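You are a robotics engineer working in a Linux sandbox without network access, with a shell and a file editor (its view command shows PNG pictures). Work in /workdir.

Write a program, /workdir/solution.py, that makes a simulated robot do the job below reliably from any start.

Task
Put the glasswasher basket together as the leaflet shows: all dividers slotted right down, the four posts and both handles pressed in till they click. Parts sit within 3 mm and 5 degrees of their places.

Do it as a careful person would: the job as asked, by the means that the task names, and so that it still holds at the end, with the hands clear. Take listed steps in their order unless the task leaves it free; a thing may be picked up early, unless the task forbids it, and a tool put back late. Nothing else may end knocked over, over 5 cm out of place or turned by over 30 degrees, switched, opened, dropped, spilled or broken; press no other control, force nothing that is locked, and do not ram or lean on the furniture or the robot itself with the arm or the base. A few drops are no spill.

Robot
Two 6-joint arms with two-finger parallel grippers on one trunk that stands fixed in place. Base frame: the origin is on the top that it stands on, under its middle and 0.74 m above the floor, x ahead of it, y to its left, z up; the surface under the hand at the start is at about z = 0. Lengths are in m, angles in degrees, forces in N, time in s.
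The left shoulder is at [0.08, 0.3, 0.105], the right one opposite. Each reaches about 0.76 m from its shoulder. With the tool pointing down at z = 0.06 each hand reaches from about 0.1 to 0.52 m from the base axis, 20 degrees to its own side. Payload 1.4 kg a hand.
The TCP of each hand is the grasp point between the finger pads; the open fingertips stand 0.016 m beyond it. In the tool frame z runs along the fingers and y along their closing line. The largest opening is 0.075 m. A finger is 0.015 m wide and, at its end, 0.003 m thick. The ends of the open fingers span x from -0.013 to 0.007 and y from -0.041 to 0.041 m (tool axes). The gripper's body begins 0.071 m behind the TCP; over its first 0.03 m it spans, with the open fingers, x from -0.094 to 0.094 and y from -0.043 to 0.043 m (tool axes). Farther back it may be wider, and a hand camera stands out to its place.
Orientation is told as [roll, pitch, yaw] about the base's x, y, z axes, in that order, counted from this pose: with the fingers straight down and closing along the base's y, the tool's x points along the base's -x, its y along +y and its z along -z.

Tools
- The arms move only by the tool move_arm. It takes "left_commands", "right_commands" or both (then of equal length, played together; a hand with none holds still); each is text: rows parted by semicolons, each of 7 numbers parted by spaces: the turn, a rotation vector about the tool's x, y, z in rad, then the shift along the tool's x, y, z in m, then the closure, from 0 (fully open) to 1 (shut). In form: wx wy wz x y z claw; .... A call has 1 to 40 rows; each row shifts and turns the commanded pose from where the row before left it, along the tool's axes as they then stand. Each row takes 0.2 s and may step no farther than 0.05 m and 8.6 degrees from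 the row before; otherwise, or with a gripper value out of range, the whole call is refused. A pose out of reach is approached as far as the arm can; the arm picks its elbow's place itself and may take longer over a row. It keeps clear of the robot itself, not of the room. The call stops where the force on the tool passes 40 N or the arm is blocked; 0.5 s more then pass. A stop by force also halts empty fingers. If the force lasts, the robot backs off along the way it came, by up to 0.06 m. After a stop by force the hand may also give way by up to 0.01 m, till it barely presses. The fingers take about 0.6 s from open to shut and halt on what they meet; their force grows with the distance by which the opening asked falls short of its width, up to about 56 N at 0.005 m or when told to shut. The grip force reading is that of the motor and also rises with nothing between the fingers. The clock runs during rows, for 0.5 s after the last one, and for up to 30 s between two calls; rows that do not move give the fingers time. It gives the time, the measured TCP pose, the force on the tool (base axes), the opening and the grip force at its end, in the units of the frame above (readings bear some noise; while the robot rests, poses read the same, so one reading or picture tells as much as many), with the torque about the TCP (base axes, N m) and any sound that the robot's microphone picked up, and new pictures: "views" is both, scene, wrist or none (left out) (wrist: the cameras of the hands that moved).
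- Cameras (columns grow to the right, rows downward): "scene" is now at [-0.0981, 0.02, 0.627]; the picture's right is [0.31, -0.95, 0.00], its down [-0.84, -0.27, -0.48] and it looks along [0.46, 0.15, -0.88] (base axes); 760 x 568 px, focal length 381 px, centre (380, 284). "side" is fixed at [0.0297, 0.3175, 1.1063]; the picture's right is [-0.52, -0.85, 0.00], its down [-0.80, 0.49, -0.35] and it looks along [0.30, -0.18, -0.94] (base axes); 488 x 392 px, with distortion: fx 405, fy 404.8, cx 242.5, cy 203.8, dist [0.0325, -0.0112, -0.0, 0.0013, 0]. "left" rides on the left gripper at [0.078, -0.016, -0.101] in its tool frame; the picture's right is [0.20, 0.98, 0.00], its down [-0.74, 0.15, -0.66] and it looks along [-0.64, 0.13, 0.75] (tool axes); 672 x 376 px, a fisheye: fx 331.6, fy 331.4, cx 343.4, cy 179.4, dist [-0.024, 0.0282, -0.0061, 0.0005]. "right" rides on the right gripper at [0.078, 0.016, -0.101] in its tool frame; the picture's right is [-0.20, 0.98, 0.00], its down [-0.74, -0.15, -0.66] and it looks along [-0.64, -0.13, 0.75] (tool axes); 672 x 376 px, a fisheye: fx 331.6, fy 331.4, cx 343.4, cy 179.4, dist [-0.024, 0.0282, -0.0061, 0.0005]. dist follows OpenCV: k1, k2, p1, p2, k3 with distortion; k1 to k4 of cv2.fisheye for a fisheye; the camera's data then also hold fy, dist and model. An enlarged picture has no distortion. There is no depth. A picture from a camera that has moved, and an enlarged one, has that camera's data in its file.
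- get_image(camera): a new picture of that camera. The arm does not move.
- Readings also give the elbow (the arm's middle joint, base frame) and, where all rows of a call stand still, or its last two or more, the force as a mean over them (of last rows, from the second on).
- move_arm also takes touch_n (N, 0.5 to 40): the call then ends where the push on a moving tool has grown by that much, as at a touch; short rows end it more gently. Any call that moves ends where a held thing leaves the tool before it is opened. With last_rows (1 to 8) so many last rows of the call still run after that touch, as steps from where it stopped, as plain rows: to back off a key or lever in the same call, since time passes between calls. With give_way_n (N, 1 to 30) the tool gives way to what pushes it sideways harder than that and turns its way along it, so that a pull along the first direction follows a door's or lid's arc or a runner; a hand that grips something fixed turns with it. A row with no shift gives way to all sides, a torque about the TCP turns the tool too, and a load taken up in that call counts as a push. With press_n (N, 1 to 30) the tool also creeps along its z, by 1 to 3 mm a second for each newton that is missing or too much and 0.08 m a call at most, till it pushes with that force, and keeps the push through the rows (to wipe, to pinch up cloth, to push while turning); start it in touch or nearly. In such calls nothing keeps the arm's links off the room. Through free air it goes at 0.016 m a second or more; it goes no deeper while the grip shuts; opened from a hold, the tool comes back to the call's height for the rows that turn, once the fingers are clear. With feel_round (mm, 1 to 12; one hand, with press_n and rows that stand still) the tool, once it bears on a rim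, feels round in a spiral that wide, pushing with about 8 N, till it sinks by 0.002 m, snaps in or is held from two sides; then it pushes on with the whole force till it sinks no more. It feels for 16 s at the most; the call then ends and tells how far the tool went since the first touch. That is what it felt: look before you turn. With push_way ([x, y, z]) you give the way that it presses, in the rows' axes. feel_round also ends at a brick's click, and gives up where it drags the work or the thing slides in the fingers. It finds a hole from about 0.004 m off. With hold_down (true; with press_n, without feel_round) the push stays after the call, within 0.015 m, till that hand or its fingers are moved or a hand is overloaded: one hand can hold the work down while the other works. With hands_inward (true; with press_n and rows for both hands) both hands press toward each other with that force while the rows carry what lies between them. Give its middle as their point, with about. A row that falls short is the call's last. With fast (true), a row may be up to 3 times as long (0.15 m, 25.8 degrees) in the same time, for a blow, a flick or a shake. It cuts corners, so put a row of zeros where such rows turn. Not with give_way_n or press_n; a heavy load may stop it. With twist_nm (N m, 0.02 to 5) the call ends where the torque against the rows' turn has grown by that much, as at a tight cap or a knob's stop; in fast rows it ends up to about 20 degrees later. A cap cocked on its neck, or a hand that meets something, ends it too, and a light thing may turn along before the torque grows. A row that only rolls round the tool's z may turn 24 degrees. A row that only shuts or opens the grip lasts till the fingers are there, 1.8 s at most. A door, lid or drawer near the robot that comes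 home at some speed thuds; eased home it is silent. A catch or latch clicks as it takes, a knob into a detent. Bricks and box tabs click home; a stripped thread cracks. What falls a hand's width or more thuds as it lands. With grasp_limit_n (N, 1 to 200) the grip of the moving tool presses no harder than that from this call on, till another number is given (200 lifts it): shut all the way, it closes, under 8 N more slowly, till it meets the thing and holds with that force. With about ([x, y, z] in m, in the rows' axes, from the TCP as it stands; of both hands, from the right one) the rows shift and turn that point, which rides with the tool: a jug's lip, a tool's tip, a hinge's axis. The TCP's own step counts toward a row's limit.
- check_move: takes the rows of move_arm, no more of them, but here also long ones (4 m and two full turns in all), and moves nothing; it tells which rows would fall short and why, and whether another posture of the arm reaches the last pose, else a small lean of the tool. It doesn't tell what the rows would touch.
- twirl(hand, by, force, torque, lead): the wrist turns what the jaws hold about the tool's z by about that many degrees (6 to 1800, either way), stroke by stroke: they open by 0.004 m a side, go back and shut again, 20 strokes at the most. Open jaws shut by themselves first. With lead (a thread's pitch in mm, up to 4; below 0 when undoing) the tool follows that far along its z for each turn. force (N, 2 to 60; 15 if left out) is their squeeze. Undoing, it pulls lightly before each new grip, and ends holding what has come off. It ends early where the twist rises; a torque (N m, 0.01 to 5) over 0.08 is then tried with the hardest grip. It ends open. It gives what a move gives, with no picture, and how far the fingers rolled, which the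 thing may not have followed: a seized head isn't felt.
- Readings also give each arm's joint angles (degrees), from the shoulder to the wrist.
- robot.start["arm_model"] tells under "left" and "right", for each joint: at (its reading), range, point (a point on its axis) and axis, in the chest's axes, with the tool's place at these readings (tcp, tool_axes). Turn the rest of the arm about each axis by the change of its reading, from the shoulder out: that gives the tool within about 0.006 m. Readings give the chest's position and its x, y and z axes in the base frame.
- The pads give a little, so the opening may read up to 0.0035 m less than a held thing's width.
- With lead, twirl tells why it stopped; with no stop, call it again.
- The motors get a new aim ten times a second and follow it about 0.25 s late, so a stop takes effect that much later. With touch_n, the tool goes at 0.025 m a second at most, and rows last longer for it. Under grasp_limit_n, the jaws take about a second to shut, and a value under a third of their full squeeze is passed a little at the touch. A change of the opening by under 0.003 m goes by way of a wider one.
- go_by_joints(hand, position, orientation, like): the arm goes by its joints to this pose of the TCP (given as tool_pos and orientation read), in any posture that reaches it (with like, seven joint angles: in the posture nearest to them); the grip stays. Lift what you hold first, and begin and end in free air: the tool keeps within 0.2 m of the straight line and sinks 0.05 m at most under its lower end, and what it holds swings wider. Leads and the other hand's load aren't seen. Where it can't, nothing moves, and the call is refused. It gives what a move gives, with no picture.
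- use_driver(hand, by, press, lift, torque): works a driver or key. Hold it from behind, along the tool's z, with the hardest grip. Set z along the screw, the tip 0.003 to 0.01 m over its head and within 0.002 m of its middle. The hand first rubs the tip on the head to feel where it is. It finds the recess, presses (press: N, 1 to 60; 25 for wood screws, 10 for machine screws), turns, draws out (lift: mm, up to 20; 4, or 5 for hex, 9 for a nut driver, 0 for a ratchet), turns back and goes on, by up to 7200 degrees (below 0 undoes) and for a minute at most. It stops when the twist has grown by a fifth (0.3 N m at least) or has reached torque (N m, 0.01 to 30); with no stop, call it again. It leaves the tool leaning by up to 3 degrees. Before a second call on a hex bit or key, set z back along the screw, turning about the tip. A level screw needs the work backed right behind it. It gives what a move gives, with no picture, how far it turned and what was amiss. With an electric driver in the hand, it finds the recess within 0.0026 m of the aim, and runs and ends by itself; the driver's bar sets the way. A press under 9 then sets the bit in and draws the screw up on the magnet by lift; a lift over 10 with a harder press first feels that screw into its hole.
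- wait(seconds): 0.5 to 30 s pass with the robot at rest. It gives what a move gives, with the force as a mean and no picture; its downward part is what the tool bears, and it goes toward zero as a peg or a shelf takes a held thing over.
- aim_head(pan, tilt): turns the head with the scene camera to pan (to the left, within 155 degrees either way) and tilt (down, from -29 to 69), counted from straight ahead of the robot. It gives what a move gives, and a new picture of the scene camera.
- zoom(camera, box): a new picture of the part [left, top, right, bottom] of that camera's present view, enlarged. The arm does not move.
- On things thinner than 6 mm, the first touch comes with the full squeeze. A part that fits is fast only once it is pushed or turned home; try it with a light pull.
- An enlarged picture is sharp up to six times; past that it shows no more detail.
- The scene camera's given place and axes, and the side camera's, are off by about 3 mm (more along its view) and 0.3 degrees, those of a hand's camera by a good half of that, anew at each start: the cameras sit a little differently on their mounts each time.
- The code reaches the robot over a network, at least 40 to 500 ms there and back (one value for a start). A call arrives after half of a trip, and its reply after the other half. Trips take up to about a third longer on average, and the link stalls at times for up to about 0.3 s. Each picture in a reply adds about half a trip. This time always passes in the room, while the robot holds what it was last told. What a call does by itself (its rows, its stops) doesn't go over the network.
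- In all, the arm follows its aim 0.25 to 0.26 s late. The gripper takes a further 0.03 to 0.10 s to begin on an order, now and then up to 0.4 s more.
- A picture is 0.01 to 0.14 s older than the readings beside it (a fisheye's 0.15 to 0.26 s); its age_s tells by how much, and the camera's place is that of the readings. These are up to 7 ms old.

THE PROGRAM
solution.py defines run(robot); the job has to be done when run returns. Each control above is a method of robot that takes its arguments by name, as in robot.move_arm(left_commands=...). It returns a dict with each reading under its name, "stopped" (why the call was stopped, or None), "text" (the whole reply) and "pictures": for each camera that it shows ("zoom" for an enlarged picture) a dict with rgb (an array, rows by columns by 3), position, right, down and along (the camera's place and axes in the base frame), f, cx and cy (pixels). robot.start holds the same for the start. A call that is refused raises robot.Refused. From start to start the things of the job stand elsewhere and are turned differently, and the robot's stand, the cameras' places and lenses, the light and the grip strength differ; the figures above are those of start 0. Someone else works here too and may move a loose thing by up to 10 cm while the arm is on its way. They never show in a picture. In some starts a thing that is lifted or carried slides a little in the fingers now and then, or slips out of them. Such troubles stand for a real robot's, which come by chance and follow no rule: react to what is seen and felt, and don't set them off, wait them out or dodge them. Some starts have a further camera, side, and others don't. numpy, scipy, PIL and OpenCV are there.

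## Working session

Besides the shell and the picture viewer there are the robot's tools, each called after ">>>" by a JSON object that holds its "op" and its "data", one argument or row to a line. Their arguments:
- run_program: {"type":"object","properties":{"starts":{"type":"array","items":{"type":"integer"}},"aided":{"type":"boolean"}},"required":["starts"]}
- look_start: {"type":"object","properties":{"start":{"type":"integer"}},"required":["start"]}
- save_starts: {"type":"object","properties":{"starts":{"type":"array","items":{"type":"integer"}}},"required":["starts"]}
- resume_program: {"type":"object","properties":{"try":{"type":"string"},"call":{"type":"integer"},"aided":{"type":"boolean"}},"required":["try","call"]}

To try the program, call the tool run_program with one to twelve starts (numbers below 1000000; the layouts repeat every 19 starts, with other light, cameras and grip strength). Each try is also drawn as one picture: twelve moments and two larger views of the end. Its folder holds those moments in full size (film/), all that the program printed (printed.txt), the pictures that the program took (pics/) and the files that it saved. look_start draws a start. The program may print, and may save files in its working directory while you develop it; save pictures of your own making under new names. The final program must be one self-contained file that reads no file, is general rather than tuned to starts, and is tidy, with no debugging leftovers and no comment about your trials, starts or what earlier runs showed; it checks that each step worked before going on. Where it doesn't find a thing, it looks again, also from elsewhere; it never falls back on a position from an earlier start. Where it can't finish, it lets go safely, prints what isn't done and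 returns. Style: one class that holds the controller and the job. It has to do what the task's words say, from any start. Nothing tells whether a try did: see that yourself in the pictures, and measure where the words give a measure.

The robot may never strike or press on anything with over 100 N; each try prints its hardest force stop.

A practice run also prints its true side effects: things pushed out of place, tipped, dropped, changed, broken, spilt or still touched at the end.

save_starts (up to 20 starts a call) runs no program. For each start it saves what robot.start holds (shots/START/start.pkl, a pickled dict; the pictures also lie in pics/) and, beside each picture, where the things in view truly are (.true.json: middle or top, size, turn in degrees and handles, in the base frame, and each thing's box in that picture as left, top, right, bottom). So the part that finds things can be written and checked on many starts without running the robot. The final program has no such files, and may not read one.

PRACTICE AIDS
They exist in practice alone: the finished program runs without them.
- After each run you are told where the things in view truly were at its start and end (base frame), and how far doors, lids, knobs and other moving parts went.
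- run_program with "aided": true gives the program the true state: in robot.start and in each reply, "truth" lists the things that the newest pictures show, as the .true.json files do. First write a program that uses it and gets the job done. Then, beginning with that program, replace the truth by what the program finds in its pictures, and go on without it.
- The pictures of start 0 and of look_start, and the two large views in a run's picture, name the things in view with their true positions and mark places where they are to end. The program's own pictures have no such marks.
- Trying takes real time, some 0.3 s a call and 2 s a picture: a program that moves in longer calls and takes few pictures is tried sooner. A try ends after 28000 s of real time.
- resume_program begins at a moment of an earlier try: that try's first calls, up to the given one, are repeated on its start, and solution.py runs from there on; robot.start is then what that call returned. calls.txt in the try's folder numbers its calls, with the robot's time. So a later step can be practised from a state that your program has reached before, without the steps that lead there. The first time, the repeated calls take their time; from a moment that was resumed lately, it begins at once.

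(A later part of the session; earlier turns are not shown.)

```bash
cd /workdir && cat src/a_geometry.py && cat src/b_shapes.py
```

```text
"""Puts the glasswasher basket together: long dividers, cross dividers, handles, posts.

Things are found by their colour and measured by fitting the edges of their known shapes to
pictures.  The same fits tell where each hand truly is, which its readings do not.  A part
that no single arm can both fetch and fit is first stood in a place that both reach.  Poses are 4 x 4
matrices in metres; the drawings of the shapes are in millimetres.
"""
import re
from contextlib import suppress
from functools import reduce
from itertools import product
from types import SimpleNamespace as Record

import cv2
import numpy as np
from scipy.optimize import linear_sum_assignment
from scipy.spatial.transform import Rotation

MM = 1e-3
DEG = np.pi / 180
X, Y, Z = np.eye(3)
SIGNS = (-1, 1)


# ---------------------------------------------------------------- poses

def unit(v):
    return v / (np.linalg.norm(v, axis=-1, keepdims=True) + 1e-12)


def dot(a, b):
    return (a * b).sum(-1)


def pose(place=(0, 0, 0), turn=(0, 0, 0)):
    """Pose, or array of poses, from a place and a rotation vector."""
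    place, turn = np.broadcast_arrays(np.array(place, float), np.array(turn, float))
    T = np.zeros(place.shape[:-1] + (4, 4))
    rotations = Rotation.from_rotvec(turn.reshape(-1, 3).copy()).as_matrix()
    T[..., :3, :3] = rotations.reshape(place.shape + (3,))
    T[..., :3, 3] = place
    T[..., 3, 3] = 1
    return T


def turn_of(T):
    return Rotation.from_matrix(T[..., :3, :3]).as_rotvec()


def frame(place, axes):
    return pose(place, Rotation.from_matrix(np.transpose(axes)).as_rotvec())


def apply(T, points):
    return np.asarray(points) @ np.swapaxes(T[..., :3, :3], -1, -2) + (
        T[:3, 3] if T.ndim == 2 else T[..., None, :3, 3])


def flat(x, y, z=0, yaw=0):
    return pose(np.multiply((x, y, z), MM), yaw * DEG * Z)


def between(A, B, step, angle=6 * DEG):
    """Poses on the straight way from A to B, without A."""
    shift, turn = (inv(A) @ B)[:3, 3], turn_of(inv(A) @ B)
    count = int(max(np.linalg.norm(shift) / step, np.linalg.norm(turn) / angle)) + 1
    share = np.arange(1, count + 1)[:, None] / count
    return list(A @ pose(share * shift, share * turn))


inv = np.linalg.inv
HAND_DOWN = pose(turn=np.pi * Y)


# ---------------------------------------------------------------- shapes
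# An edge sample holds its place, its direction, the normals of the two faces that meet in it
# and the radius by which it is rounded.  A box holds its middle and its half sizes.

def along(corners, step):
    """Places and directions along an anticlockwise outline."""
    corners = np.array(corners, float)
    samples = []
    for a, b in zip(corners, np.roll(corners, -1, 0)):
        count = round(np.linalg.norm(b - a) / step)
        samples += [np.r_[a + (b - a) * (i + .5) / count, unit(b - a)] for i in range(count)]
    return np.array(samples)


def round_hole(x, y, radius, count):
    angle = (np.arange(count) + .5) * 2 * np.pi / count
    cos, sin = np.cos(angle), np.sin(angle)
    return np.c_[x + radius * cos, y + radius * sin, sin, -cos]


def rectangle(x, y, half_x, half_y):
    return [(x + a * half_x, y + b * half_y) for a, b in ((-1, -1), (1, -1), (1, 1), (-1, 1))]


def mirrored(half):
    return half + [(-x, z) for x, z in half[::-1]]


def plate(outline, holes, half, rounding=0):
    """Edges and inside test of an upright plate."""
    def lifted(flat_vectors):
        return flat_vectors[:, :1] * X + flat_vectors[:, 1:2] * Z

    samples = np.vstack([along(outline, 4)] + [round_hole(*hole, 8) for hole in holes])
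    places, ways = lifted(samples), lifted(samples[:, 2:])
    edges = [np.r_[place + side * (half - rounding) * Y - rounding * out, way, out, side * Y, rounding]
             for place, way, out in zip(places, ways, np.cross(Y, ways)) for side in SIGNS]
    corners = lifted(np.array(outline))
    normals = np.cross(Y, unit(np.roll(corners, -1, 0) - corners))
    edges += [np.r_[corner + y * Y - rounding * (a + b), Y, a, b, rounding]
              for corner, a, b in zip(corners, np.roll(normals, 1, 0), normals) if np.cross(b, a)[1] > 0
              for y in np.linspace(-half, half, int(half / 2) + 4)[1:-1]]
    mask = np.zeros((400, 1600), np.uint8)
    cv2.fillPoly(mask, [np.int32(np.array(outline) * 4 + (800, 40))], 1)
    for x, z, radius in holes:
        cv2.circle(mask, (int(x * 4 + 800), int(z * 4 + 40)), int(radius * 4), 0, -1)

    def inside(p):
        column = np.clip(p[..., 0] * 4 + 800.5, 0, 1599).astype(int)
        row = np.clip(p[..., 2] * 4 + 40.5, 0, 399).astype(int)
        return (mask[row, column] > 0) & (np.abs(p[..., 1]) < half)
    return np.array(edges), inside


def turned(profile, x=0):
    """Edges and inside test of an upright round thing; the profile lists (radius, height)."""
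    profile = np.array(profile, float)
    steps = np.diff(profile, axis=0)
    normals = unit(steps[:, ::-1] * (1, -1))
    edges = []
    for cos, sin, *_ in round_hole(0, 0, 1, 24):
        plane = np.array([(cos, sin, 0), Z])
        edges += [np.r_[x * X + corner @ plane, -sin, cos, 0, a @ plane, b @ plane, 0]
                  for corner, a, b in zip(profile[1:], normals, normals[1:])
                  if a[0] * b[1] > a[1] * b[0]]
    for (radius, low), (flare, height) in zip(profile, steps):
        if flare == 0:
            edges += [np.r_[x, 0, z, Z, a, np.cross(Z, a), radius]
                      for z in np.arange(low + 1, low + height, 2) for a in (X, Y, -X, -Y)]

    def inside(p):
        heights = profile[:, 1] + 1e-6 * np.arange(len(profile))
        return np.hypot(p[..., 0] - x, p[..., 1]) < np.interp(p[..., 2], heights, profile[:, 0])
    return np.array(edges), inside


def shape(name, colour, bodies, boxes, spots, **more):
    """Spots are places on the thing that show its colour."""
    edges = np.vstack([edges for edges, _ in bodies])
    edges[:, [0, 1, 2, 12]] *= MM
    return Record(name=name, colour=colour, edges=edges, boxes=np.array(boxes) * MM,
                  inside=[inside for _, inside in bodies if inside],
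                  spots=np.array(spots) * MM, **more)


def part(name, colour, bodies, boxes, spots, thickness, holds, turns, **more):
    """A part with its grips (poses of the hand on it), its symmetries and balls that fill it.
    Its ends are what has to find a channel or a hole, its entry is how far it goes down from
    there, and its play is how many degrees it may turn in the fingers about each axis."""
    grips = [flat(x, 0, z) @ pose(turn=-tilt * DEG * Y) @ HAND_DOWN for x, z, tilt in holds]
    balls = []
    for x, _, z, half_x, half_y, half_z in boxes:
        spread = [np.linspace(-1, 1, int(half / 12) + 2) * max(half - half_y, 0)
                  for half in (half_x, half_z)]
        balls += [(x + a, 0, z + b, half_y) for a, b in product(*spread)]
    return shape(name, colour, bodies, boxes, spots, thickness=thickness * MM,
                 grips=np.array(grips), balls=np.unique(balls, axis=0) * MM,
                 turns=np.array([flat(0, 0, 0, 360 * i / turns) for i in range(turns)]), **more)


def divider(name, colour, half, slots, slots_up, cells, holds):
    notch = [(-5.5, 0), (-2.4, 7), (-2.4, 30), (2.4, 30), (2.4, 7), (5.5, 0)]
    cuts = [(slot + x, z) for slot in slots for x, z in notch]
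    end = [(half - 2.7, 0), (half, 57), (half - 3, 60)]
    outline = end + [(x, 60 - z) for x, z in cuts[::-1]] if slots_up else cuts + end
    holes = [(cell + x, z, 5.5) for cell in cells for x in (-13, 13) for z in (22, 38)]
    spots = [(x, 0, z) for x in np.linspace(6 - half, half - 6, 5) for z in (12, 55)]
    return part(name, colour, [plate(mirrored(outline), holes, 2)], [(0, 0, 30, half, 2, 30)],
                spots, 4, product(holds, (44, 53), range(0, 51, 5)), 2,
                pins=False, ends=np.outer(SIGNS, half * MM * X), entry=66 * MM, play=(.3, 3, .3))


def handle():
    outline = mirrored([(47.1, 52), (47.1, 16), (62.7, 16), (62.7, 66)])
    pin = [(0, 0), (3.2, 0), (4.3, 2), (4.3, 16), (0, 16)]
    bodies = [plate(outline, [], 6.8, 2.4)] + [turned(pin, side * 55) for side in SIGNS]
    boxes = [(0, 0, 59, 63, 7, 7)] + [(side * 55, 0, 33, 8, 7, 33) for side in SIGNS]
    spots = [(x, 0, z) for x in (-57, 57) for z in (35, 61)] + [(x, 0, 61) for x in (-20, 20)]
    holds = [*product(range(-56, 57, 8), [63], (0, 10, 20, 30, 40, 50, 57, 63)),
             *product((-60, -66), [68], (55, 60, 65, 68))]
    return part('handle', 'red', bodies, boxes, spots, 14, holds, 2,
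                pins=True, ends=np.outer(SIGNS, 55 * MM * X), entry=16 * MM, play=(1, 2, .3))


def post():
    profile = [(0, 0), (4, 0), (5.2, 2), (5.2, 16), (9.4, 16), (10, 16.6),
               (10, 84.5), (5, 85), (4, 92), (0, 92)]
    return part('post', 'green', [turned(profile)], [(0, 0, 46, 10, 10, 46)],
                [(0, 0, z) for z in (30, 55, 80)], 20,
                product([0], (46, 61, 76), range(10, 61, 10)), 24,
                pins=True, ends=np.zeros((1, 3)), entry=16 * MM, play=(1, .7, .3))


def rack(half_length, half_width, top, slots=()):
    """A dark bar in a pan, with slots or holes for the parts."""
    ends = [-half_length, *(slot + side * 2.6 for slot in slots for side in SIGNS), half_length]
    boxes = [((a + b) / 2, 0, top / 2 + 2, (b - a) / 2, half_width, top / 2 - 2)
             for a, b in zip(ends[::2], ends[1::2])]
    bodies = [plate(rectangle(x, z, half_x, half_z), [], half_y) for x, _, z, half_x, half_y, half_z in boxes]
    return shape('rack', 'dark', bodies, boxes, [(x, 0, top) for x in np.linspace(-.9, .9, 4) * half_length])


def basket():
    """The edges of the basket are those of the faces that look up."""
    outer, inner = along(rectangle(0, 0, 185.2, 142.5), 6), along(rectangle(0, 0, 169.1, 126.6), 6)
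    rim = np.vstack([outer, inner * (1, 1, -1, -1)])
    rim = rim[(np.abs(rim[:, 0]) < 158) | (np.abs(rim[:, 1]) < 116)]
    sockets = np.vstack([round_hole(a * x, b * y, radius, 16) for a, b in product(SIGNS, SIGNS)
                         for x, y, radius in ((174, 131.5, 5.5), (177, 55, 4.6))])
    floor = np.vstack([along(rectangle((i - 7) * 22.53, (j - 5.5) * 21.08, 7.87, 7.37), 15)
                       for i, j in product(range(15), range(12))]) * (1, 1, -1, -1)
    edges = [(x, y, z, dx, dy, 0, dy, -dx, 0, 0, 0, 1, 0)
             for samples, z in ((rim, 71.7), (sockets, 72), (floor, 6)) for x, y, dx, dy in samples]
    boxes = []
    for side in SIGNS:
        boxes += [(0, side * 134.5, 36, 184.5, 7.5, 35), (side * 177, 0, 36, 7.5, 142, 35)]
        boxes += [(x, side * 122, 38, 7, 5, 32) for x in CROSS_LINES]
        boxes += [(side * 164, y, 38, 5, 7, 32) for y in LONG_LINES]
    spots = [(x, y, z) for x, y, *_ in along(rectangle(0, 0, 178, 136), 45) for z in (10, 72)]
    return shape('basket', 'beige', [(np.array(edges), None)], boxes, spots)


LONG_LINES, CROSS_LINES = (-42.2, 42.2), (-101.4, -33.8, 33.8, 101.4)
BASKET, HANDLE, POST = basket(), handle(), post()
LONG = divider('long divider', 'white', 167, CROSS_LINES[2:], True, (-134.2, -67.6, 0, 67.6, 134.2),
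               (-125, -80, -55, -15, 0, 15, 55, 80, 125))
CROSS = divider('cross divider', 'blue', 123, LONG_LINES[1:], False, (-83.5, 0, 83.5),
                (-85, -65, -18, -9, 0, 9, 18, 65, 85))

# The leaflet's steps, each with the places of its parts in the basket.
STEPS = [(LONG, [flat(0, y, 6) for y in LONG_LINES]),
         (CROSS, [flat(x, 0, 6, 90) for x in CROSS_LINES]),
         (HANDLE, [flat(x, 0, 56, 90) for x in (-177, 177)]),
         (POST, [flat(a * 174, b * 131.5, 56) for a, b in product(SIGNS, SIGNS)])]

# The racks of the two pans, and how they hold the parts.
ROW = (-67.5, -22.5, 22.5, 67.5)
RACKS = [[(rack(160, 12, 22), flat(0, 55))]
         + [(rack(40.5, 7.8, 24, (-25, 25)), flat(x, -40, 0, 90)) for x in (-70, 70)],
         [(rack(85, 13.7, 22), flat(140, 0, 0, 90))]
         + [(rack(83.3, 8, 23.5, ROW), flat(x, 0, 0, 90)) for x in (-125, 40)]]
STOCKS = [[(LONG, flat(0, y, 4)) for y in (-65, -15)] + [(HANDLE, flat(x, 55, 6)) for x in (-85, 85)],
          [(CROSS, flat(-43, y, 4)) for y in ROW] + [(POST, flat(140, y, 6)) for y in ROW]]
PAN = Record(boxes=np.array([(0, 0, 2, 185, 100, 2)] + [(0, side * 96, 12, 185, 4, 12) for side in SIGNS]
                            + [(side * 181, 0, 12, 4, 100, 12) for side in SIGNS]) * MM)
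```

```bash
cd /workdir && cat src/c_vision.py && cat build.sh && cat dev/debug.py && cat dev/t3.py
```

```text
# ---------------------------------------------------------------- pictures
# A group is a list of (shape, pose) that move as one.  A view is an undistorted picture with
# its camera, and with the things (a group) and balls that may hide something in it.

def camera_pose(picture):
    return frame(picture['position'], [picture['right'], picture['down'], picture['along']])


def white_balance(rgb):
    """Channel gains that make the commonest near-grey tone grey."""
    pixels = rgb[::4, ::4].reshape(-1, 3).astype(float)
    pixels = pixels[(pixels.min(1) > 50) & (pixels.max(1) < 245)]
    tones = pixels / pixels.mean(1, keepdims=True)
    grey = np.ones(3)
    for share in (60, 40, 30):
        off = np.linalg.norm(tones - grey, axis=1)
        grey = np.median(tones[off <= np.percentile(off, share)], axis=0)
    return np.float32(1 / grey)


def tint(rgb, colour):
    """How well pixels show a colour; from about 1 up they do."""
    r, g, b = np.moveaxis(rgb, -1, 0)
    light = (r + g + b) / 3 + 12
    if colour == 'beige':
        redness = (r - g) / light
        return np.minimum(((r + g) / 2 - b) / light / .12,
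                          np.minimum(redness / .06 + 1.6, (.36 - redness) / .1))
    if colour == 'white':
        return np.minimum(2 - np.ptp(rgb, axis=-1) / light / .14, light / 100)
    if colour == 'dark':
        return np.minimum(2 - light / 130, 2 - np.ptp(rgb, axis=-1) / light / .3)
    if colour == 'red':
        return (r - np.maximum(g, b)) / light / .5
    if colour == 'green':
        return (g - np.maximum(r, b)) / light / .18
    return (b - np.maximum(r, g)) / light / .2


def project(view, points):
    local = apply(inv(view.pose), points)
    return local[..., :2] / np.maximum(local[..., 2:], MM) * view.focal + view.centre, local


def placed(T, group):
    return [(thing, T @ local) for thing, local in group]


def corners_of(group):
    signs = np.array(list(product(SIGNS, repeat=3)))
    return np.vstack([apply(T, box[:3] + signs * box[3:]) for thing, T in group for box in thing.boxes])


def hidden(points, eye, things=(), balls=()):
    """Which points have a thing or a ball between them and the eye."""
    result = np.zeros(len(points), bool)
    for thing, T in things:
        start = apply(inv(T), points)
        ray = (apply(inv(T), eye) - start + 1e-12)[:, None]
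        low, high = ((thing.boxes[:, :3] + side * thing.boxes[:, 3:] - start[:, None]) / ray
                     for side in SIGNS)
        enter, leave = np.minimum(low, high).max(2), np.maximum(low, high).min(2)
        result |= (np.maximum(enter, 0) < np.minimum(leave, 1)).any(1)
    if len(balls):
        middles, reach = balls[:, :3] - eye, np.linalg.norm(points - eye, axis=1)
        depth = unit(points - eye) @ middles.T
        near = dot(middles, middles) - depth ** 2 < balls[:, 3] ** 2
        result |= (near & (depth > .04) & (depth < reach[:, None])).any(1)
    return result


def outline(thing, eye):
    """Place, direction and outward side of the edges that bound a thing as seen from the eye."""
    edges = thing.edges
    sight = unit(eye - edges[:, :3])
    a, b = dot(sight, edges[:, 6:9]), dot(sight, edges[:, 9:12])
    if thing is BASKET:
        edges = edges[(b > .15) & ~hidden(edges[:, :3], eye, [(thing, pose())])]
        return edges[:, :3], edges[:, 3:6], edges[:, 6:9]
    edges, sight, a, b = (values[a * b < 0] for values in (edges, sight, a, b))
    out = unit(np.abs(b)[:, None] * edges[:, 6:9] + np.abs(a)[:, None] * edges[:, 9:12])
    points = edges[:, :3] + edges[:, 12:] * out
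    steps = np.outer(SIGNS, np.geomspace(.8, 130, 26)).reshape(-1, 1)
    rays = (points / MM + (.6 + .45 * edges[:, 12:] / MM) * out)[:, None] + steps * sight[:, None]
    free = ~np.any([inside(rays).any(1) for inside in thing.inside], axis=0)
    return points[free], edges[free, 3:6], out[free]


def visible_edges(group, T, view):
    """The outlines that a view may show of a group at T, in the group's own frame.  The telling
    ones, by which a fit is judged, are those that are surely in sight."""
    eye, rows = view.pose[:3, 3], []
    cores = view.balls - np.maximum(view.balls - .01, 0) * (0, 0, 0, .4)
    for index, (thing, local) in enumerate(group):
        points, direction, out = outline(thing, apply(inv(T @ local), eye))
        others = view.things + placed(T, group[:index] + group[index + 1:])
        places = apply(T @ local, points)
        free = ~hidden(places, eye, others, cores)
        telling = (places[:, 2] > (.05 if thing is BASKET else .01)) & ~hidden(places, eye, balls=view.balls)
        rows.append(np.c_[apply(local, points), direction @ local[:3, :3].T, out @ local[:3, :3].T,
                          np.full(len(points), index), telling][free])
    return np.vstack(rows)


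def match_edges(group, edges, T, view, width):
    """Looks across each edge, up to width away, for the border of its thing's colour."""
    pixels, local = project(view, apply(T, edges[:, :3]))
    tangent, outward = (project(view, apply(T, edges[:, :3] + 1e-4 * edges[:, i:i + 3]))[0] - pixels
                        for i in (3, 6))
    tangent = unit(tangent)
    normal = tangent[:, ::-1] * (-1, 1)
    spread = dot(outward, normal)
    limit = np.array(view.image.shape[1::-1]) - 4
    seen = (local[:, 2] > .02) & ((pixels > 3) & (pixels < limit)).all(1) & (np.abs(spread) > .04)
    normal = (normal * np.sign(spread)[:, None])[seen]
    edges, pixels, tangent = edges[seen], pixels[seen], tangent[seen]
    reach = np.clip(width * view.focal / local[seen, 2], 2, 24)
    match = Record(points=edges[:, :3], normal=normal, pixels=pixels, reach=reach,
                   owner=edges[:, 9].astype(int), telling=edges[:, 10] > 0, found=reach < 0)
    if not len(edges):
        return match
    offsets = np.arange(-2 * int(reach.max()) - 5, 2 * int(reach.max()) + 6) / 2
    across = pixels[:, None] + offsets[:, None] * normal[:, None]
    profile = sum(cv2.remap(view.image, np.float32(across + step * tangent[:, None]), None,
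                            cv2.INTER_CUBIC, borderMode=cv2.BORDER_REPLICATE) for step in (-.7, .7)) / 2
    change = profile[:, 4:-2] - profile[:, 2:-4]
    slope = np.sqrt(np.einsum('ijk,ijk->ij', change, change))
    offsets = offsets[3:-3]
    peak = (slope > np.roll(slope, 1, 1)) & (slope >= np.roll(slope, -1, 1)) & (slope > 4)
    peak &= np.abs(offsets) <= reach[:, None]
    peak[:, [0, -1]] = False
    row, column = np.nonzero(peak)
    inside, outside = profile[row, column], profile[row, column + 6]
    merit = np.sqrt(np.minimum(slope[row, column], 40)) * np.exp(-(offsets[column] / reach[row]) ** 2)
    for index, (thing, _) in enumerate(group):
        own = match.owner[row] == index
        within = tint(inside[own], thing.colour)
        if thing is BASKET:
            merit[own] *= (within > .7) & ((inside[own] - outside[own]) @ (.5, .5, -1) > 0)
        else:
            merit[own] *= (within > .8) * np.where(tint(outside[own], thing.colour) < .8 * within, 1, .25)
    score = np.zeros_like(slope)
    score[row, column] = merit
    best = np.maximum(score.argmax(1), 1)
    a, b, c = (slope[np.arange(len(best)), best + i] for i in (-1, 0, 1))
    offset = offsets[best] + np.clip((a - c) / np.minimum(a - 2 * b + c, -1e-6), -1, 1) / 4
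    match.pixels, match.found = pixels + offset[:, None] * normal, score.max(1) > 0
    return match


def doubt(axes, turn, shift):
    """How far something may be turned (degrees) and shifted (mm) in the frame axes."""
    return Record(axes=axes, sigma=np.r_[np.ones(3) * turn * DEG, np.ones(3) * shift * MM])


def moved(sightings, doubts, state):
    """The move for each doubt, and the pose that each sighting's group then has."""
    moves = [d.axes @ pose(state[..., i, 3:], state[..., i, :3]) @ inv(d.axes) for i, d in enumerate(doubts)]
    return moves, [reduce(np.matmul, [*map(np.linalg.matrix_power, moves, senses), guess])
                   for _, guess, _, senses in sightings]


def refine(sightings, doubts, state):
    """Finds the moves, one for each doubt, that lay the edges of the sightings on those seen.

    A sighting is a group, its guessed pose, a view, and for each doubt whether it moves the
    group (1), the camera (-1) or neither against the other (0).
    """
    weight = np.diag(np.hstack([d.sigma for d in doubts]) ** -2.)
    moves, places = moved(sightings, doubts, state)
    for width in (8, 5, 3, 1.5, 1):
        if width in (8, 1.5):
            edges = [visible_edges(group, T, view) for (group, _, view, _), T in zip(sightings, places)]
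        matches = [match_edges(group, e, T, view, width * MM)
                   for (group, _, view, _), e, T in zip(sightings, edges, places)]
        for _ in range(3):
            matrix, vector = weight.copy(), weight @ state.ravel()
            for (_, _, view, senses), m, T in zip(sightings, matches, places):
                points = apply(T, m.points)
                pixels, local = project(view, points)
                depth = np.maximum(local[:, 2:], MM)
                m.error = dot(pixels - m.pixels, m.normal)
                pull = np.c_[m.normal, -dot(m.normal, local[:, :2] / depth)] * view.focal / depth
                pull = pull @ view.pose[:3, :3].T
                slopes = np.hstack([sense * values @ d.axes[:3, :3] for sense, d in zip(senses, doubts)
                                    for values in (np.cross(points - d.axes[:3, 3], pull), pull)])
                trust = m.found / (1 + (4 * m.error / m.reach) ** 2) / np.maximum(1, m.reach / 3) ** 2
                matrix += slopes.T @ (slopes * trust[:, None])
                vector += slopes.T @ (trust * m.error)
            state = state - np.linalg.solve(matrix, vector).reshape(-1, 6)
            moves, places = moved(sightings, doubts, state)
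    for m in matches:
        m.hit = m.found & (np.abs(m.error) < .4 * m.reach + .2)
    hits, seen = np.array([((m.hit & m.telling).sum(), m.telling.sum()) for m in matches]).T
    shares, evidence = hits / np.maximum(seen, 20), np.minimum(seen, 50) + 1
    quality = np.average(shares, weights=evidence)
    return Record(moves=moves, pose=places[0], places=places, state=state, matches=matches, shares=shares,
                  evidence=evidence, quality=quality, merit=quality - .003 * np.sum(state.ravel() ** 2 @ weight))


def beginnings(sightings, doubts):
    """Of many random moves, those that lay the shapes best on their colours."""
    probes = []
    for group, guess, view, _ in sightings:
        edges = visible_edges(group, guess, view)
        pixels, local = project(view, apply(guess, edges[:, :3]))
        size = np.array(view.image.shape[1::-1])
        edges = edges[(np.abs(pixels / size - .5) < .6).all(1) & (local[:, 2] > .02) & (edges[:, 10] > 0)]
        small = cv2.resize(view.image, None, fx=.25, fy=.25, interpolation=cv2.INTER_AREA)
        masks = []
        for thing, _ in group:
            mask = np.clip(tint(small, thing.colour), 0, 1)
            if thing is BASKET:
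                mask *= small.mean(2) / (np.percentile(mask * small.mean(2), 97) + 1)
            masks.append(cv2.GaussianBlur(mask, (0, 0), 1.5))
        probes.append((edges[::len(edges) // 120 + 1], np.array(masks), view))
    random, sigma = np.random.default_rng(0), np.array([d.sigma for d in doubts])
    best = np.zeros((80, len(doubts), 6))
    for spread in (1, .4, .25, .15):
        states = np.repeat(best, 25, 0) + spread * random.normal(size=(2000, len(doubts), 6))
        score = -.002 * (states ** 2).sum((1, 2))
        for (edges, masks, view), T in zip(probes, moved(sightings, doubts, states * sigma)[1]):
            for side in SIGNS:
                pixels = project(view, apply(T, edges[:, :3] + side * .005 * edges[:, 6:9]))[0] / 4
                column, row = np.moveaxis(np.clip(pixels, 0, np.array(masks.shape[:0:-1]) - 1).astype(int), -1, 0)
                score -= side * masks[edges[:, 9].astype(int), row, column].sum(1) / max(len(edges), 20)
        best = states[np.argsort(-score)[:len(best)]]
    chosen = []
    for state in best:
        if all(np.abs(state - other).max() > .6 for other in chosen):
            chosen.append(state)
    return chosen * sigma


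def solve(sightings, doubts, enough=.75, tries=4, start=0):
    """The best of several refinements."""
    best = refine(sightings, doubts, np.zeros((len(doubts), 6)) + start)
    if best.quality < enough:
        for state in beginnings(sightings, doubts)[:tries]:
            best = max(best, refine(sightings, doubts, state), key=lambda result: result.merit)
            if best.quality >= enough:
                break
    return best


def fit(group, view, guess, turn, shift, **options):
    """The pose of a group near a guess."""
    return solve([(group, guess, view, [1])], [doubt(guess, turn, shift)], **options)


def search(group, view, count=4):
    """The likeliest poses on the table for a group, judged by where its colours show."""
    cell, border = .005, 45
    xs, ys = np.arange(-.3, 1.15, cell), np.arange(-1, 1.1, cell)
    ground = np.stack(np.meshgrid(xs, ys, [0], indexing='ij'), -1)[:, :, 0]
    covered = np.ones(view.image.shape[:2], np.float32)
    if view.things:
        hull = cv2.convexHull(np.int32(project(view, corners_of(view.things))[0]))
        cv2.fillConvexPoly(covered, hull, 0)
    light = view.image.mean(2) + 12
    darker = np.minimum(4 - 4 * light / cv2.blur(light, (25, 25)), tint(view.image, 'dark')) / 2
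    layers, spots = {}, []
    for thing, local in group:
        for x, y, z in apply(local, thing.spots):
            key = thing.colour, round(z, 3)
            if key not in layers:
                mask = darker if thing.colour == 'dark' else 2 * tint(view.image, thing.colour) - 1
                mask = np.clip(mask, 0, 1) * covered
                layer = cv2.remap(mask, np.float32(project(view, ground + z * Z)[0]), None, cv2.INTER_LINEAR)
                layers[key] = cv2.GaussianBlur(layer, (0, 0), .7) * (.1 if thing.colour == 'white' else 1)
            spots.append((layers[key], complex(x, y) / cell))
    peaks = []
    for yaw in np.arange(0, 360, 3) * DEG:
        score = np.zeros((len(xs) - 2 * border, len(ys) - 2 * border), np.float32)
        for layer, spot in spots:
            spot = spot * np.exp(1j * yaw) + border * (1 + 1j)
            score += layer[round(spot.real):, round(spot.imag):][:score.shape[0], :score.shape[1]]
        i, j = np.unravel_index(score.argmax(), score.shape)
        peaks.append((score[i, j], pose(ground[i + border, j + border], yaw * Z)))
    chosen = []
    for _, T in sorted(peaks, key=lambda peak: -peak[0]):
        if len(chosen) < count and all(np.abs(T - other).max() > .08 for other in chosen):
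            chosen.append(T)
    return chosen
#!/bin/bash
# build.sh [debug|final]: joins the sources into core.py and writes solution.py
cd /workdir; cat src/[a-z]_*.py > dev/core.py
if [ "$1" = final ]; then cp dev/core.py solution.py; elif [ -n "$1" ]; then cat dev/core.py dev/debug.py > solution.py; [ -f "dev/$1.py" ] && [ "$1" != debug ] && cat "dev/$1.py" >> solution.py; fi; true


# ================================================================ debug
import time, pickle, traceback, os, sys
np.set_printoptions(precision=2, suppress=True, linewidth=220)
LOG = open('log.txt', 'w', buffering=1)
_print = print
def say(*a): _print(*a, file=LOG)
PRINTED = []
def print(*a): PRINTED.append(' '.join(map(str, a))); say(' * PRINT', *a); _print(*a)
def overlay(view, m, T):
    im = cv2.resize(np.uint8(np.clip(view.image[:, :, ::-1], 0, 255)), None, fx=1.5, fy=1.5, interpolation=cv2.INTER_CUBIC)
    for u, f, e in zip(project(view, apply(T, m.points))[0], m.found, m.error):
        if np.abs(u).max() < 5000:
            cv2.circle(im, tuple(int(a) for a in ((u + .5) * 1.5 - .5) * 16), 18, (0, 255, 0) if f and abs(e) < 1 else (0, 255, 255) if f else (255, 0, 255), -1, cv2.LINE_AA, 4)
    return im
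_solve, COUNT = solve, [0]
os.makedirs('fits', exist_ok=True)
def solve(sightings, doubts, enough=.75, tries=4, start=0):
    t = time.process_time(); r = _solve(sightings, doubts, enough, tries, start); group = sightings[0][0]
    if doubts[0].sigma[0] < .11 * DEG and r.quality > .55: return r
    COUNT[0] += 1
    say('   fit %d %s q=%.2f %s %s' % (COUNT[0], group[0][0].name[:6], r.quality, r.shares, [int(m.telling.sum()) for m in r.matches]), *[np.round(np.r_[x[:3] / DEG, x[3:] / MM], 1) for x in r.state], 'cpu %.2f' % (time.process_time() - t))
    index = lambda k: next((i for i, x in enumerate(SHAPES) if x is k), None)
    names = lambda g: [(index(k), T) for k, T in g if index(k) is not None]
    pickle.dump(dict(truth=Spy.truth, doubts=[vars(d) for d in doubts], enough=enough, tries=tries, start=start, places=r.places, quality=r.quality, state=r.state,
        sightings=[(names(g), T, dict(call=v.call, gain=v.gain, pose=v.pose, focal=v.focal, centre=v.centre, things=names(v.things), balls=np.float32(v.balls)), n) for g, T, v, n in sightings]), open('fits/%03d.pkl' % COUNT[0], 'wb'))
    return r
SHAPES = [BASKET, LONG, CROSS, HANDLE, POST] + [k for r in RACKS for k, _ in r]
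class Spy:
    truth = None
    def __init__(s, robot): s.robot = robot; s.start = robot.start; s.Refused = robot.Refused; s.n = 0; s.pics = 0
    def __getattr__(s, name):
        def call(**k):
            r = getattr(s.robot, name)(**k); s.n += 1; s.last = r
            if name == 'zoom' and r.get('truth'): Spy.truth = {**(Spy.truth or {}), k['camera']: r['truth']}
            return r
        return call
def desc(g): return '(%d,%d,%d)' % (round(g[0, 3] * 1e3), round(g[2, 3] * 1e3), round(np.degrees(np.arccos(min(1, -g[2, 2])))))
class Debug(BasketAssembly):
    def __init__(s, robot): super().__init__(Spy(robot)); s.moves = []
    def note(s, *v): say(' *', *[np.round(a * 1e3, 1).tolist() if isinstance(a, np.ndarray) and v[0] == 'align' else round(float(a), 4) if isinstance(a, float) else a for a in v])
    def miss(s, arm, local, *a, **k):
        r = super().miss(arm, local, *a, **k); s.note('align', r[0], 'lean %.1f' % (r[1] / DEG)); return r
    def inspect(s, kind, guesses):
        r = super().inspect(kind, guesses); s.note('align', 'inspect', kind.name, len(guesses), None if r is None else apply(inv(guesses[0]) @ r, kind.ends) - kind.ends); return r
    def view(s, camera, picture, correction):
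        v = super().view(camera, picture, correction); v.call = s.robot.n; v.gain = s.gains[camera]; return v
    def play(s, arm, commands, rest=2, **o):
        commands = list(commands); want = commands[-1] if commands else arm.command
        try: return super().play(arm, commands, rest, **o)
        finally: s.played(arm, commands, want, o)
    def played(s, arm, commands, want, o):
        st = s.state; M = s.reading(arm); h = arm.side
        extra = [l for l in st['text'].split('\n') if 'reach' in l or not l.startswith(('left', 'right', 'chest', 'head', 'time_s'))]
        say('  #%d %s t=%.0f n=%d p %s lag %s %s F %s w %.4f q %s' % (s.robot.n, h[0], st['time_s'], len(commands), M[:3, 3] * 1e3, (want - M)[:3, 3] * 1e3, turn_of(want @ inv(M)) / DEG, st[h + '_force'], st[h + '_gripper_width'], np.round(s.joints(arm) / DEG)), o or '', extra or '')
        s.moves.append((s.robot.n, h, want, {k: v for k, v in st.items() if k != 'pictures'}))
def traced(name):
    def f(s, *a, **k):
        if name not in ('learn_hand', 'route', 'plan'): say(name, '#%d' % s.robot.n, *[getattr(x, 'name', getattr(x, 'side', '')) or (x[:3, 3] * 1e3 if isinstance(x, np.ndarray) and x.shape == (4, 4) else '') for x in a])
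        t = time.process_time()
        if name in ('fetch', 'enter', 'recover'): s.snapshot()
        if name == 'recover': pass
        r = getattr(BasketAssembly, name)(s, *a, **k)
        if name == 'plan': say('  plan', r.arm.side, desc(r.grip), 'cost %.1f' % r.cost, r.pose[:3, 3] * 1e3, 'to', r.place[:3, 3] * 1e3, 'RELAY' * (r.goal is not r.place), 'cpu %.1f' % (time.process_time() - t))
        if name == 'learn_hand': say('  hand', a[0].twist / DEG, a[0].offset * 1e3)
        if name == 'route' and time.process_time() - t > 2: say('  route cpu %.1f' % (time.process_time() - t))
        return r
    return f
for _n in 'survey install fetch plan enter slot_down press_home get_in_step release lift seek put_back find_basket search_pan park learn_hand route calibrate recover'.split():
    if hasattr(BasketAssembly, _n): setattr(Debug, _n, traced(_n))
KINDS = {k.name: k for k in (BASKET, LONG, CROSS, HANDLE, POST)}
PLACES = [p for _, ps in STEPS for p in ps]
class _P(pickle.Pickler):
    def persistent_id(s, o): return next((str(i) for i, k in enumerate(SHAPES + PLACES) if k is o), None)
class _U(pickle.Unpickler):
    def persistent_load(s, n): return (SHAPES + PLACES)[int(n)]
def snapshot(s):
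    d = {k: v for k, v in s.__dict__.items() if k not in ('robot', 'moves', 'state', 'pictures', 'failures')}
    d['pictures'] = {c: {**p, 'rgb': p['rgb'].shape} for c, p in s.pictures.items()}
    _P(open('fits/state%04d.pkl' % s.robot.n, 'wb')).dump(d)
def restore(robot, run, call):
    s = Debug.__new__(Debug); s.__dict__.update(_U(open('/workdir/runs/%s/fits/state%04d.pkl' % (run, call), 'rb')).load())
    for p in s.pictures.values(): p['rgb'] = np.zeros(p['rgb'], np.uint8)
    s.robot = Spy(robot); s.robot.n = call; s.moves = []; s.failures = (RuntimeError, robot.Refused); s.state = s.robot.wait(seconds=.5); return s
Debug.snapshot = snapshot
def guarded(job, f):
    t = time.time()
    try: f()
    except Exception as e: say(traceback.format_exc()); print('ERR', repr(e)[:200])
    say('cpu %.0f real %.0f' % (time.process_time(), time.time() - t)); print('seated', len(job.seated)); pickle.dump(job.moves, open('moves.pkl', 'wb'))
def run(robot):
    job = Debug(robot); guarded(job, job.run)
def shot(name, view): cv2.imwrite(name + '.jpg', np.uint8(np.clip(view.image[:, :, ::-1], 0, 255)), [1, 90])
# planner on layouts with random hand errors and (optionally) the whole work turned/shifted:  t3.py MODE seeds...
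from t2 import *
from multiprocessing import Pool
def plan_all(job):
    out=[]; worst=0
    for kind,places in STEPS:
        pan=[p for p in job.pans if any(k is kind for k,_ in p.parts)][0]; places=list(places)
        while places:
            try:
                idx=[i for i,(k,T) in enumerate(pan.parts) if k is kind]
                p=job.plan(kind,[pan.pose@pan.parts[i][1] for i in idx],places); txt='%s%s %.1f'%(p.arm.side[0],desc(p.grip),p.cost); c=p.cost
                del pan.parts[idx[p.source]]
                if p.goal is not p.place:
                    job.loose=[(kind,p.place)]; txt+=' R'
                    p=job.plan(kind,[job.basket@p.place]+[pan.pose@T for k,T in pan.parts if k is kind],places,0); txt+=' AGAIN'*(p.goal is not p.place)
                    job.loose=[]
                place=p.goal
            except RuntimeError as e: out.append(kind.name[:5]+' FAIL%d'%len(places)); break
            places=[q for q in places if q is not place]
            if c>17 or 'AGAIN' in txt: out.append(kind.name[:5]+' '+txt)
            job.seated.append((kind,place))
    return out
def make(mode,seed):
    r=np.random.default_rng(seed); s=16 if mode=='16' else seed%19 if mode in('same','near') else int(r.choice([1,2,3,4,5,6,8,10,11,12,13,14,15,17,18]))
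    while True:
        job=setup(s); M=pose()
        if mode=='near': M=pose([r.normal()*.015,r.normal()*.03,0],r.normal()*3*DEG*Z)
        if mode=='turn':
            a=r.choice([-1,1])*r.uniform(15,48); c=job.basket[:3,3]*1
            M=pose([r.uniform(.3,.38),-a/44*r.uniform(.05,.18),0])@pose(turn=a*DEG*Z)@pose(-c)
        job.basket=M@job.basket; job.fixtures[-1]=(job.fixtures[-1][0],M@job.fixtures[-1][1])
        for p in job.pans: p.pose=M@p.pose
        feet=np.array([(.06,.3,.03,.06),(.06,-.3,.03,.06),(-.02,0,.03,.05)])
        if mode!='turn' or clearance(feet+(0,0,.04,0),[t for t in job.things() if not any(t is m for m in MAST)])>0 and max(np.hypot(*(p.pose[:2,3]-(.08,.3*np.sign(p.pose[1,3])))) for p in job.pans)<.58: break
    for a in job.arms: a.twist=r.normal(size=3)*1.7*DEG; a.offset=r.normal(size=3)*4*MM
    return s,job
def one(a):
    s,job=make(*a); o=plan_all(job)
    return a[1],s,'B(%.2f,%.2f,%d) H(%.2f,%.2f) P(%.2f,%.2f)'%(*job.basket[:2,3],turn_of(job.basket)[2]/DEG,*job.pans[0].pose[:2,3],*job.pans[1].pose[:2,3]),o
if __name__=='__main__':
    R=Pool(2).map(one,[(sys.argv[1],s) for s in range(int(sys.argv[2]),int(sys.argv[3]))],1)
    for r in R:
        if any('FAIL' in x or 'AGAIN' in x for x in r[3]) or len(sys.argv)>4: print(*r)
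    print('failed',sum(any('FAIL' in x for x in r[3]) for r in R),'of',len(R))
```

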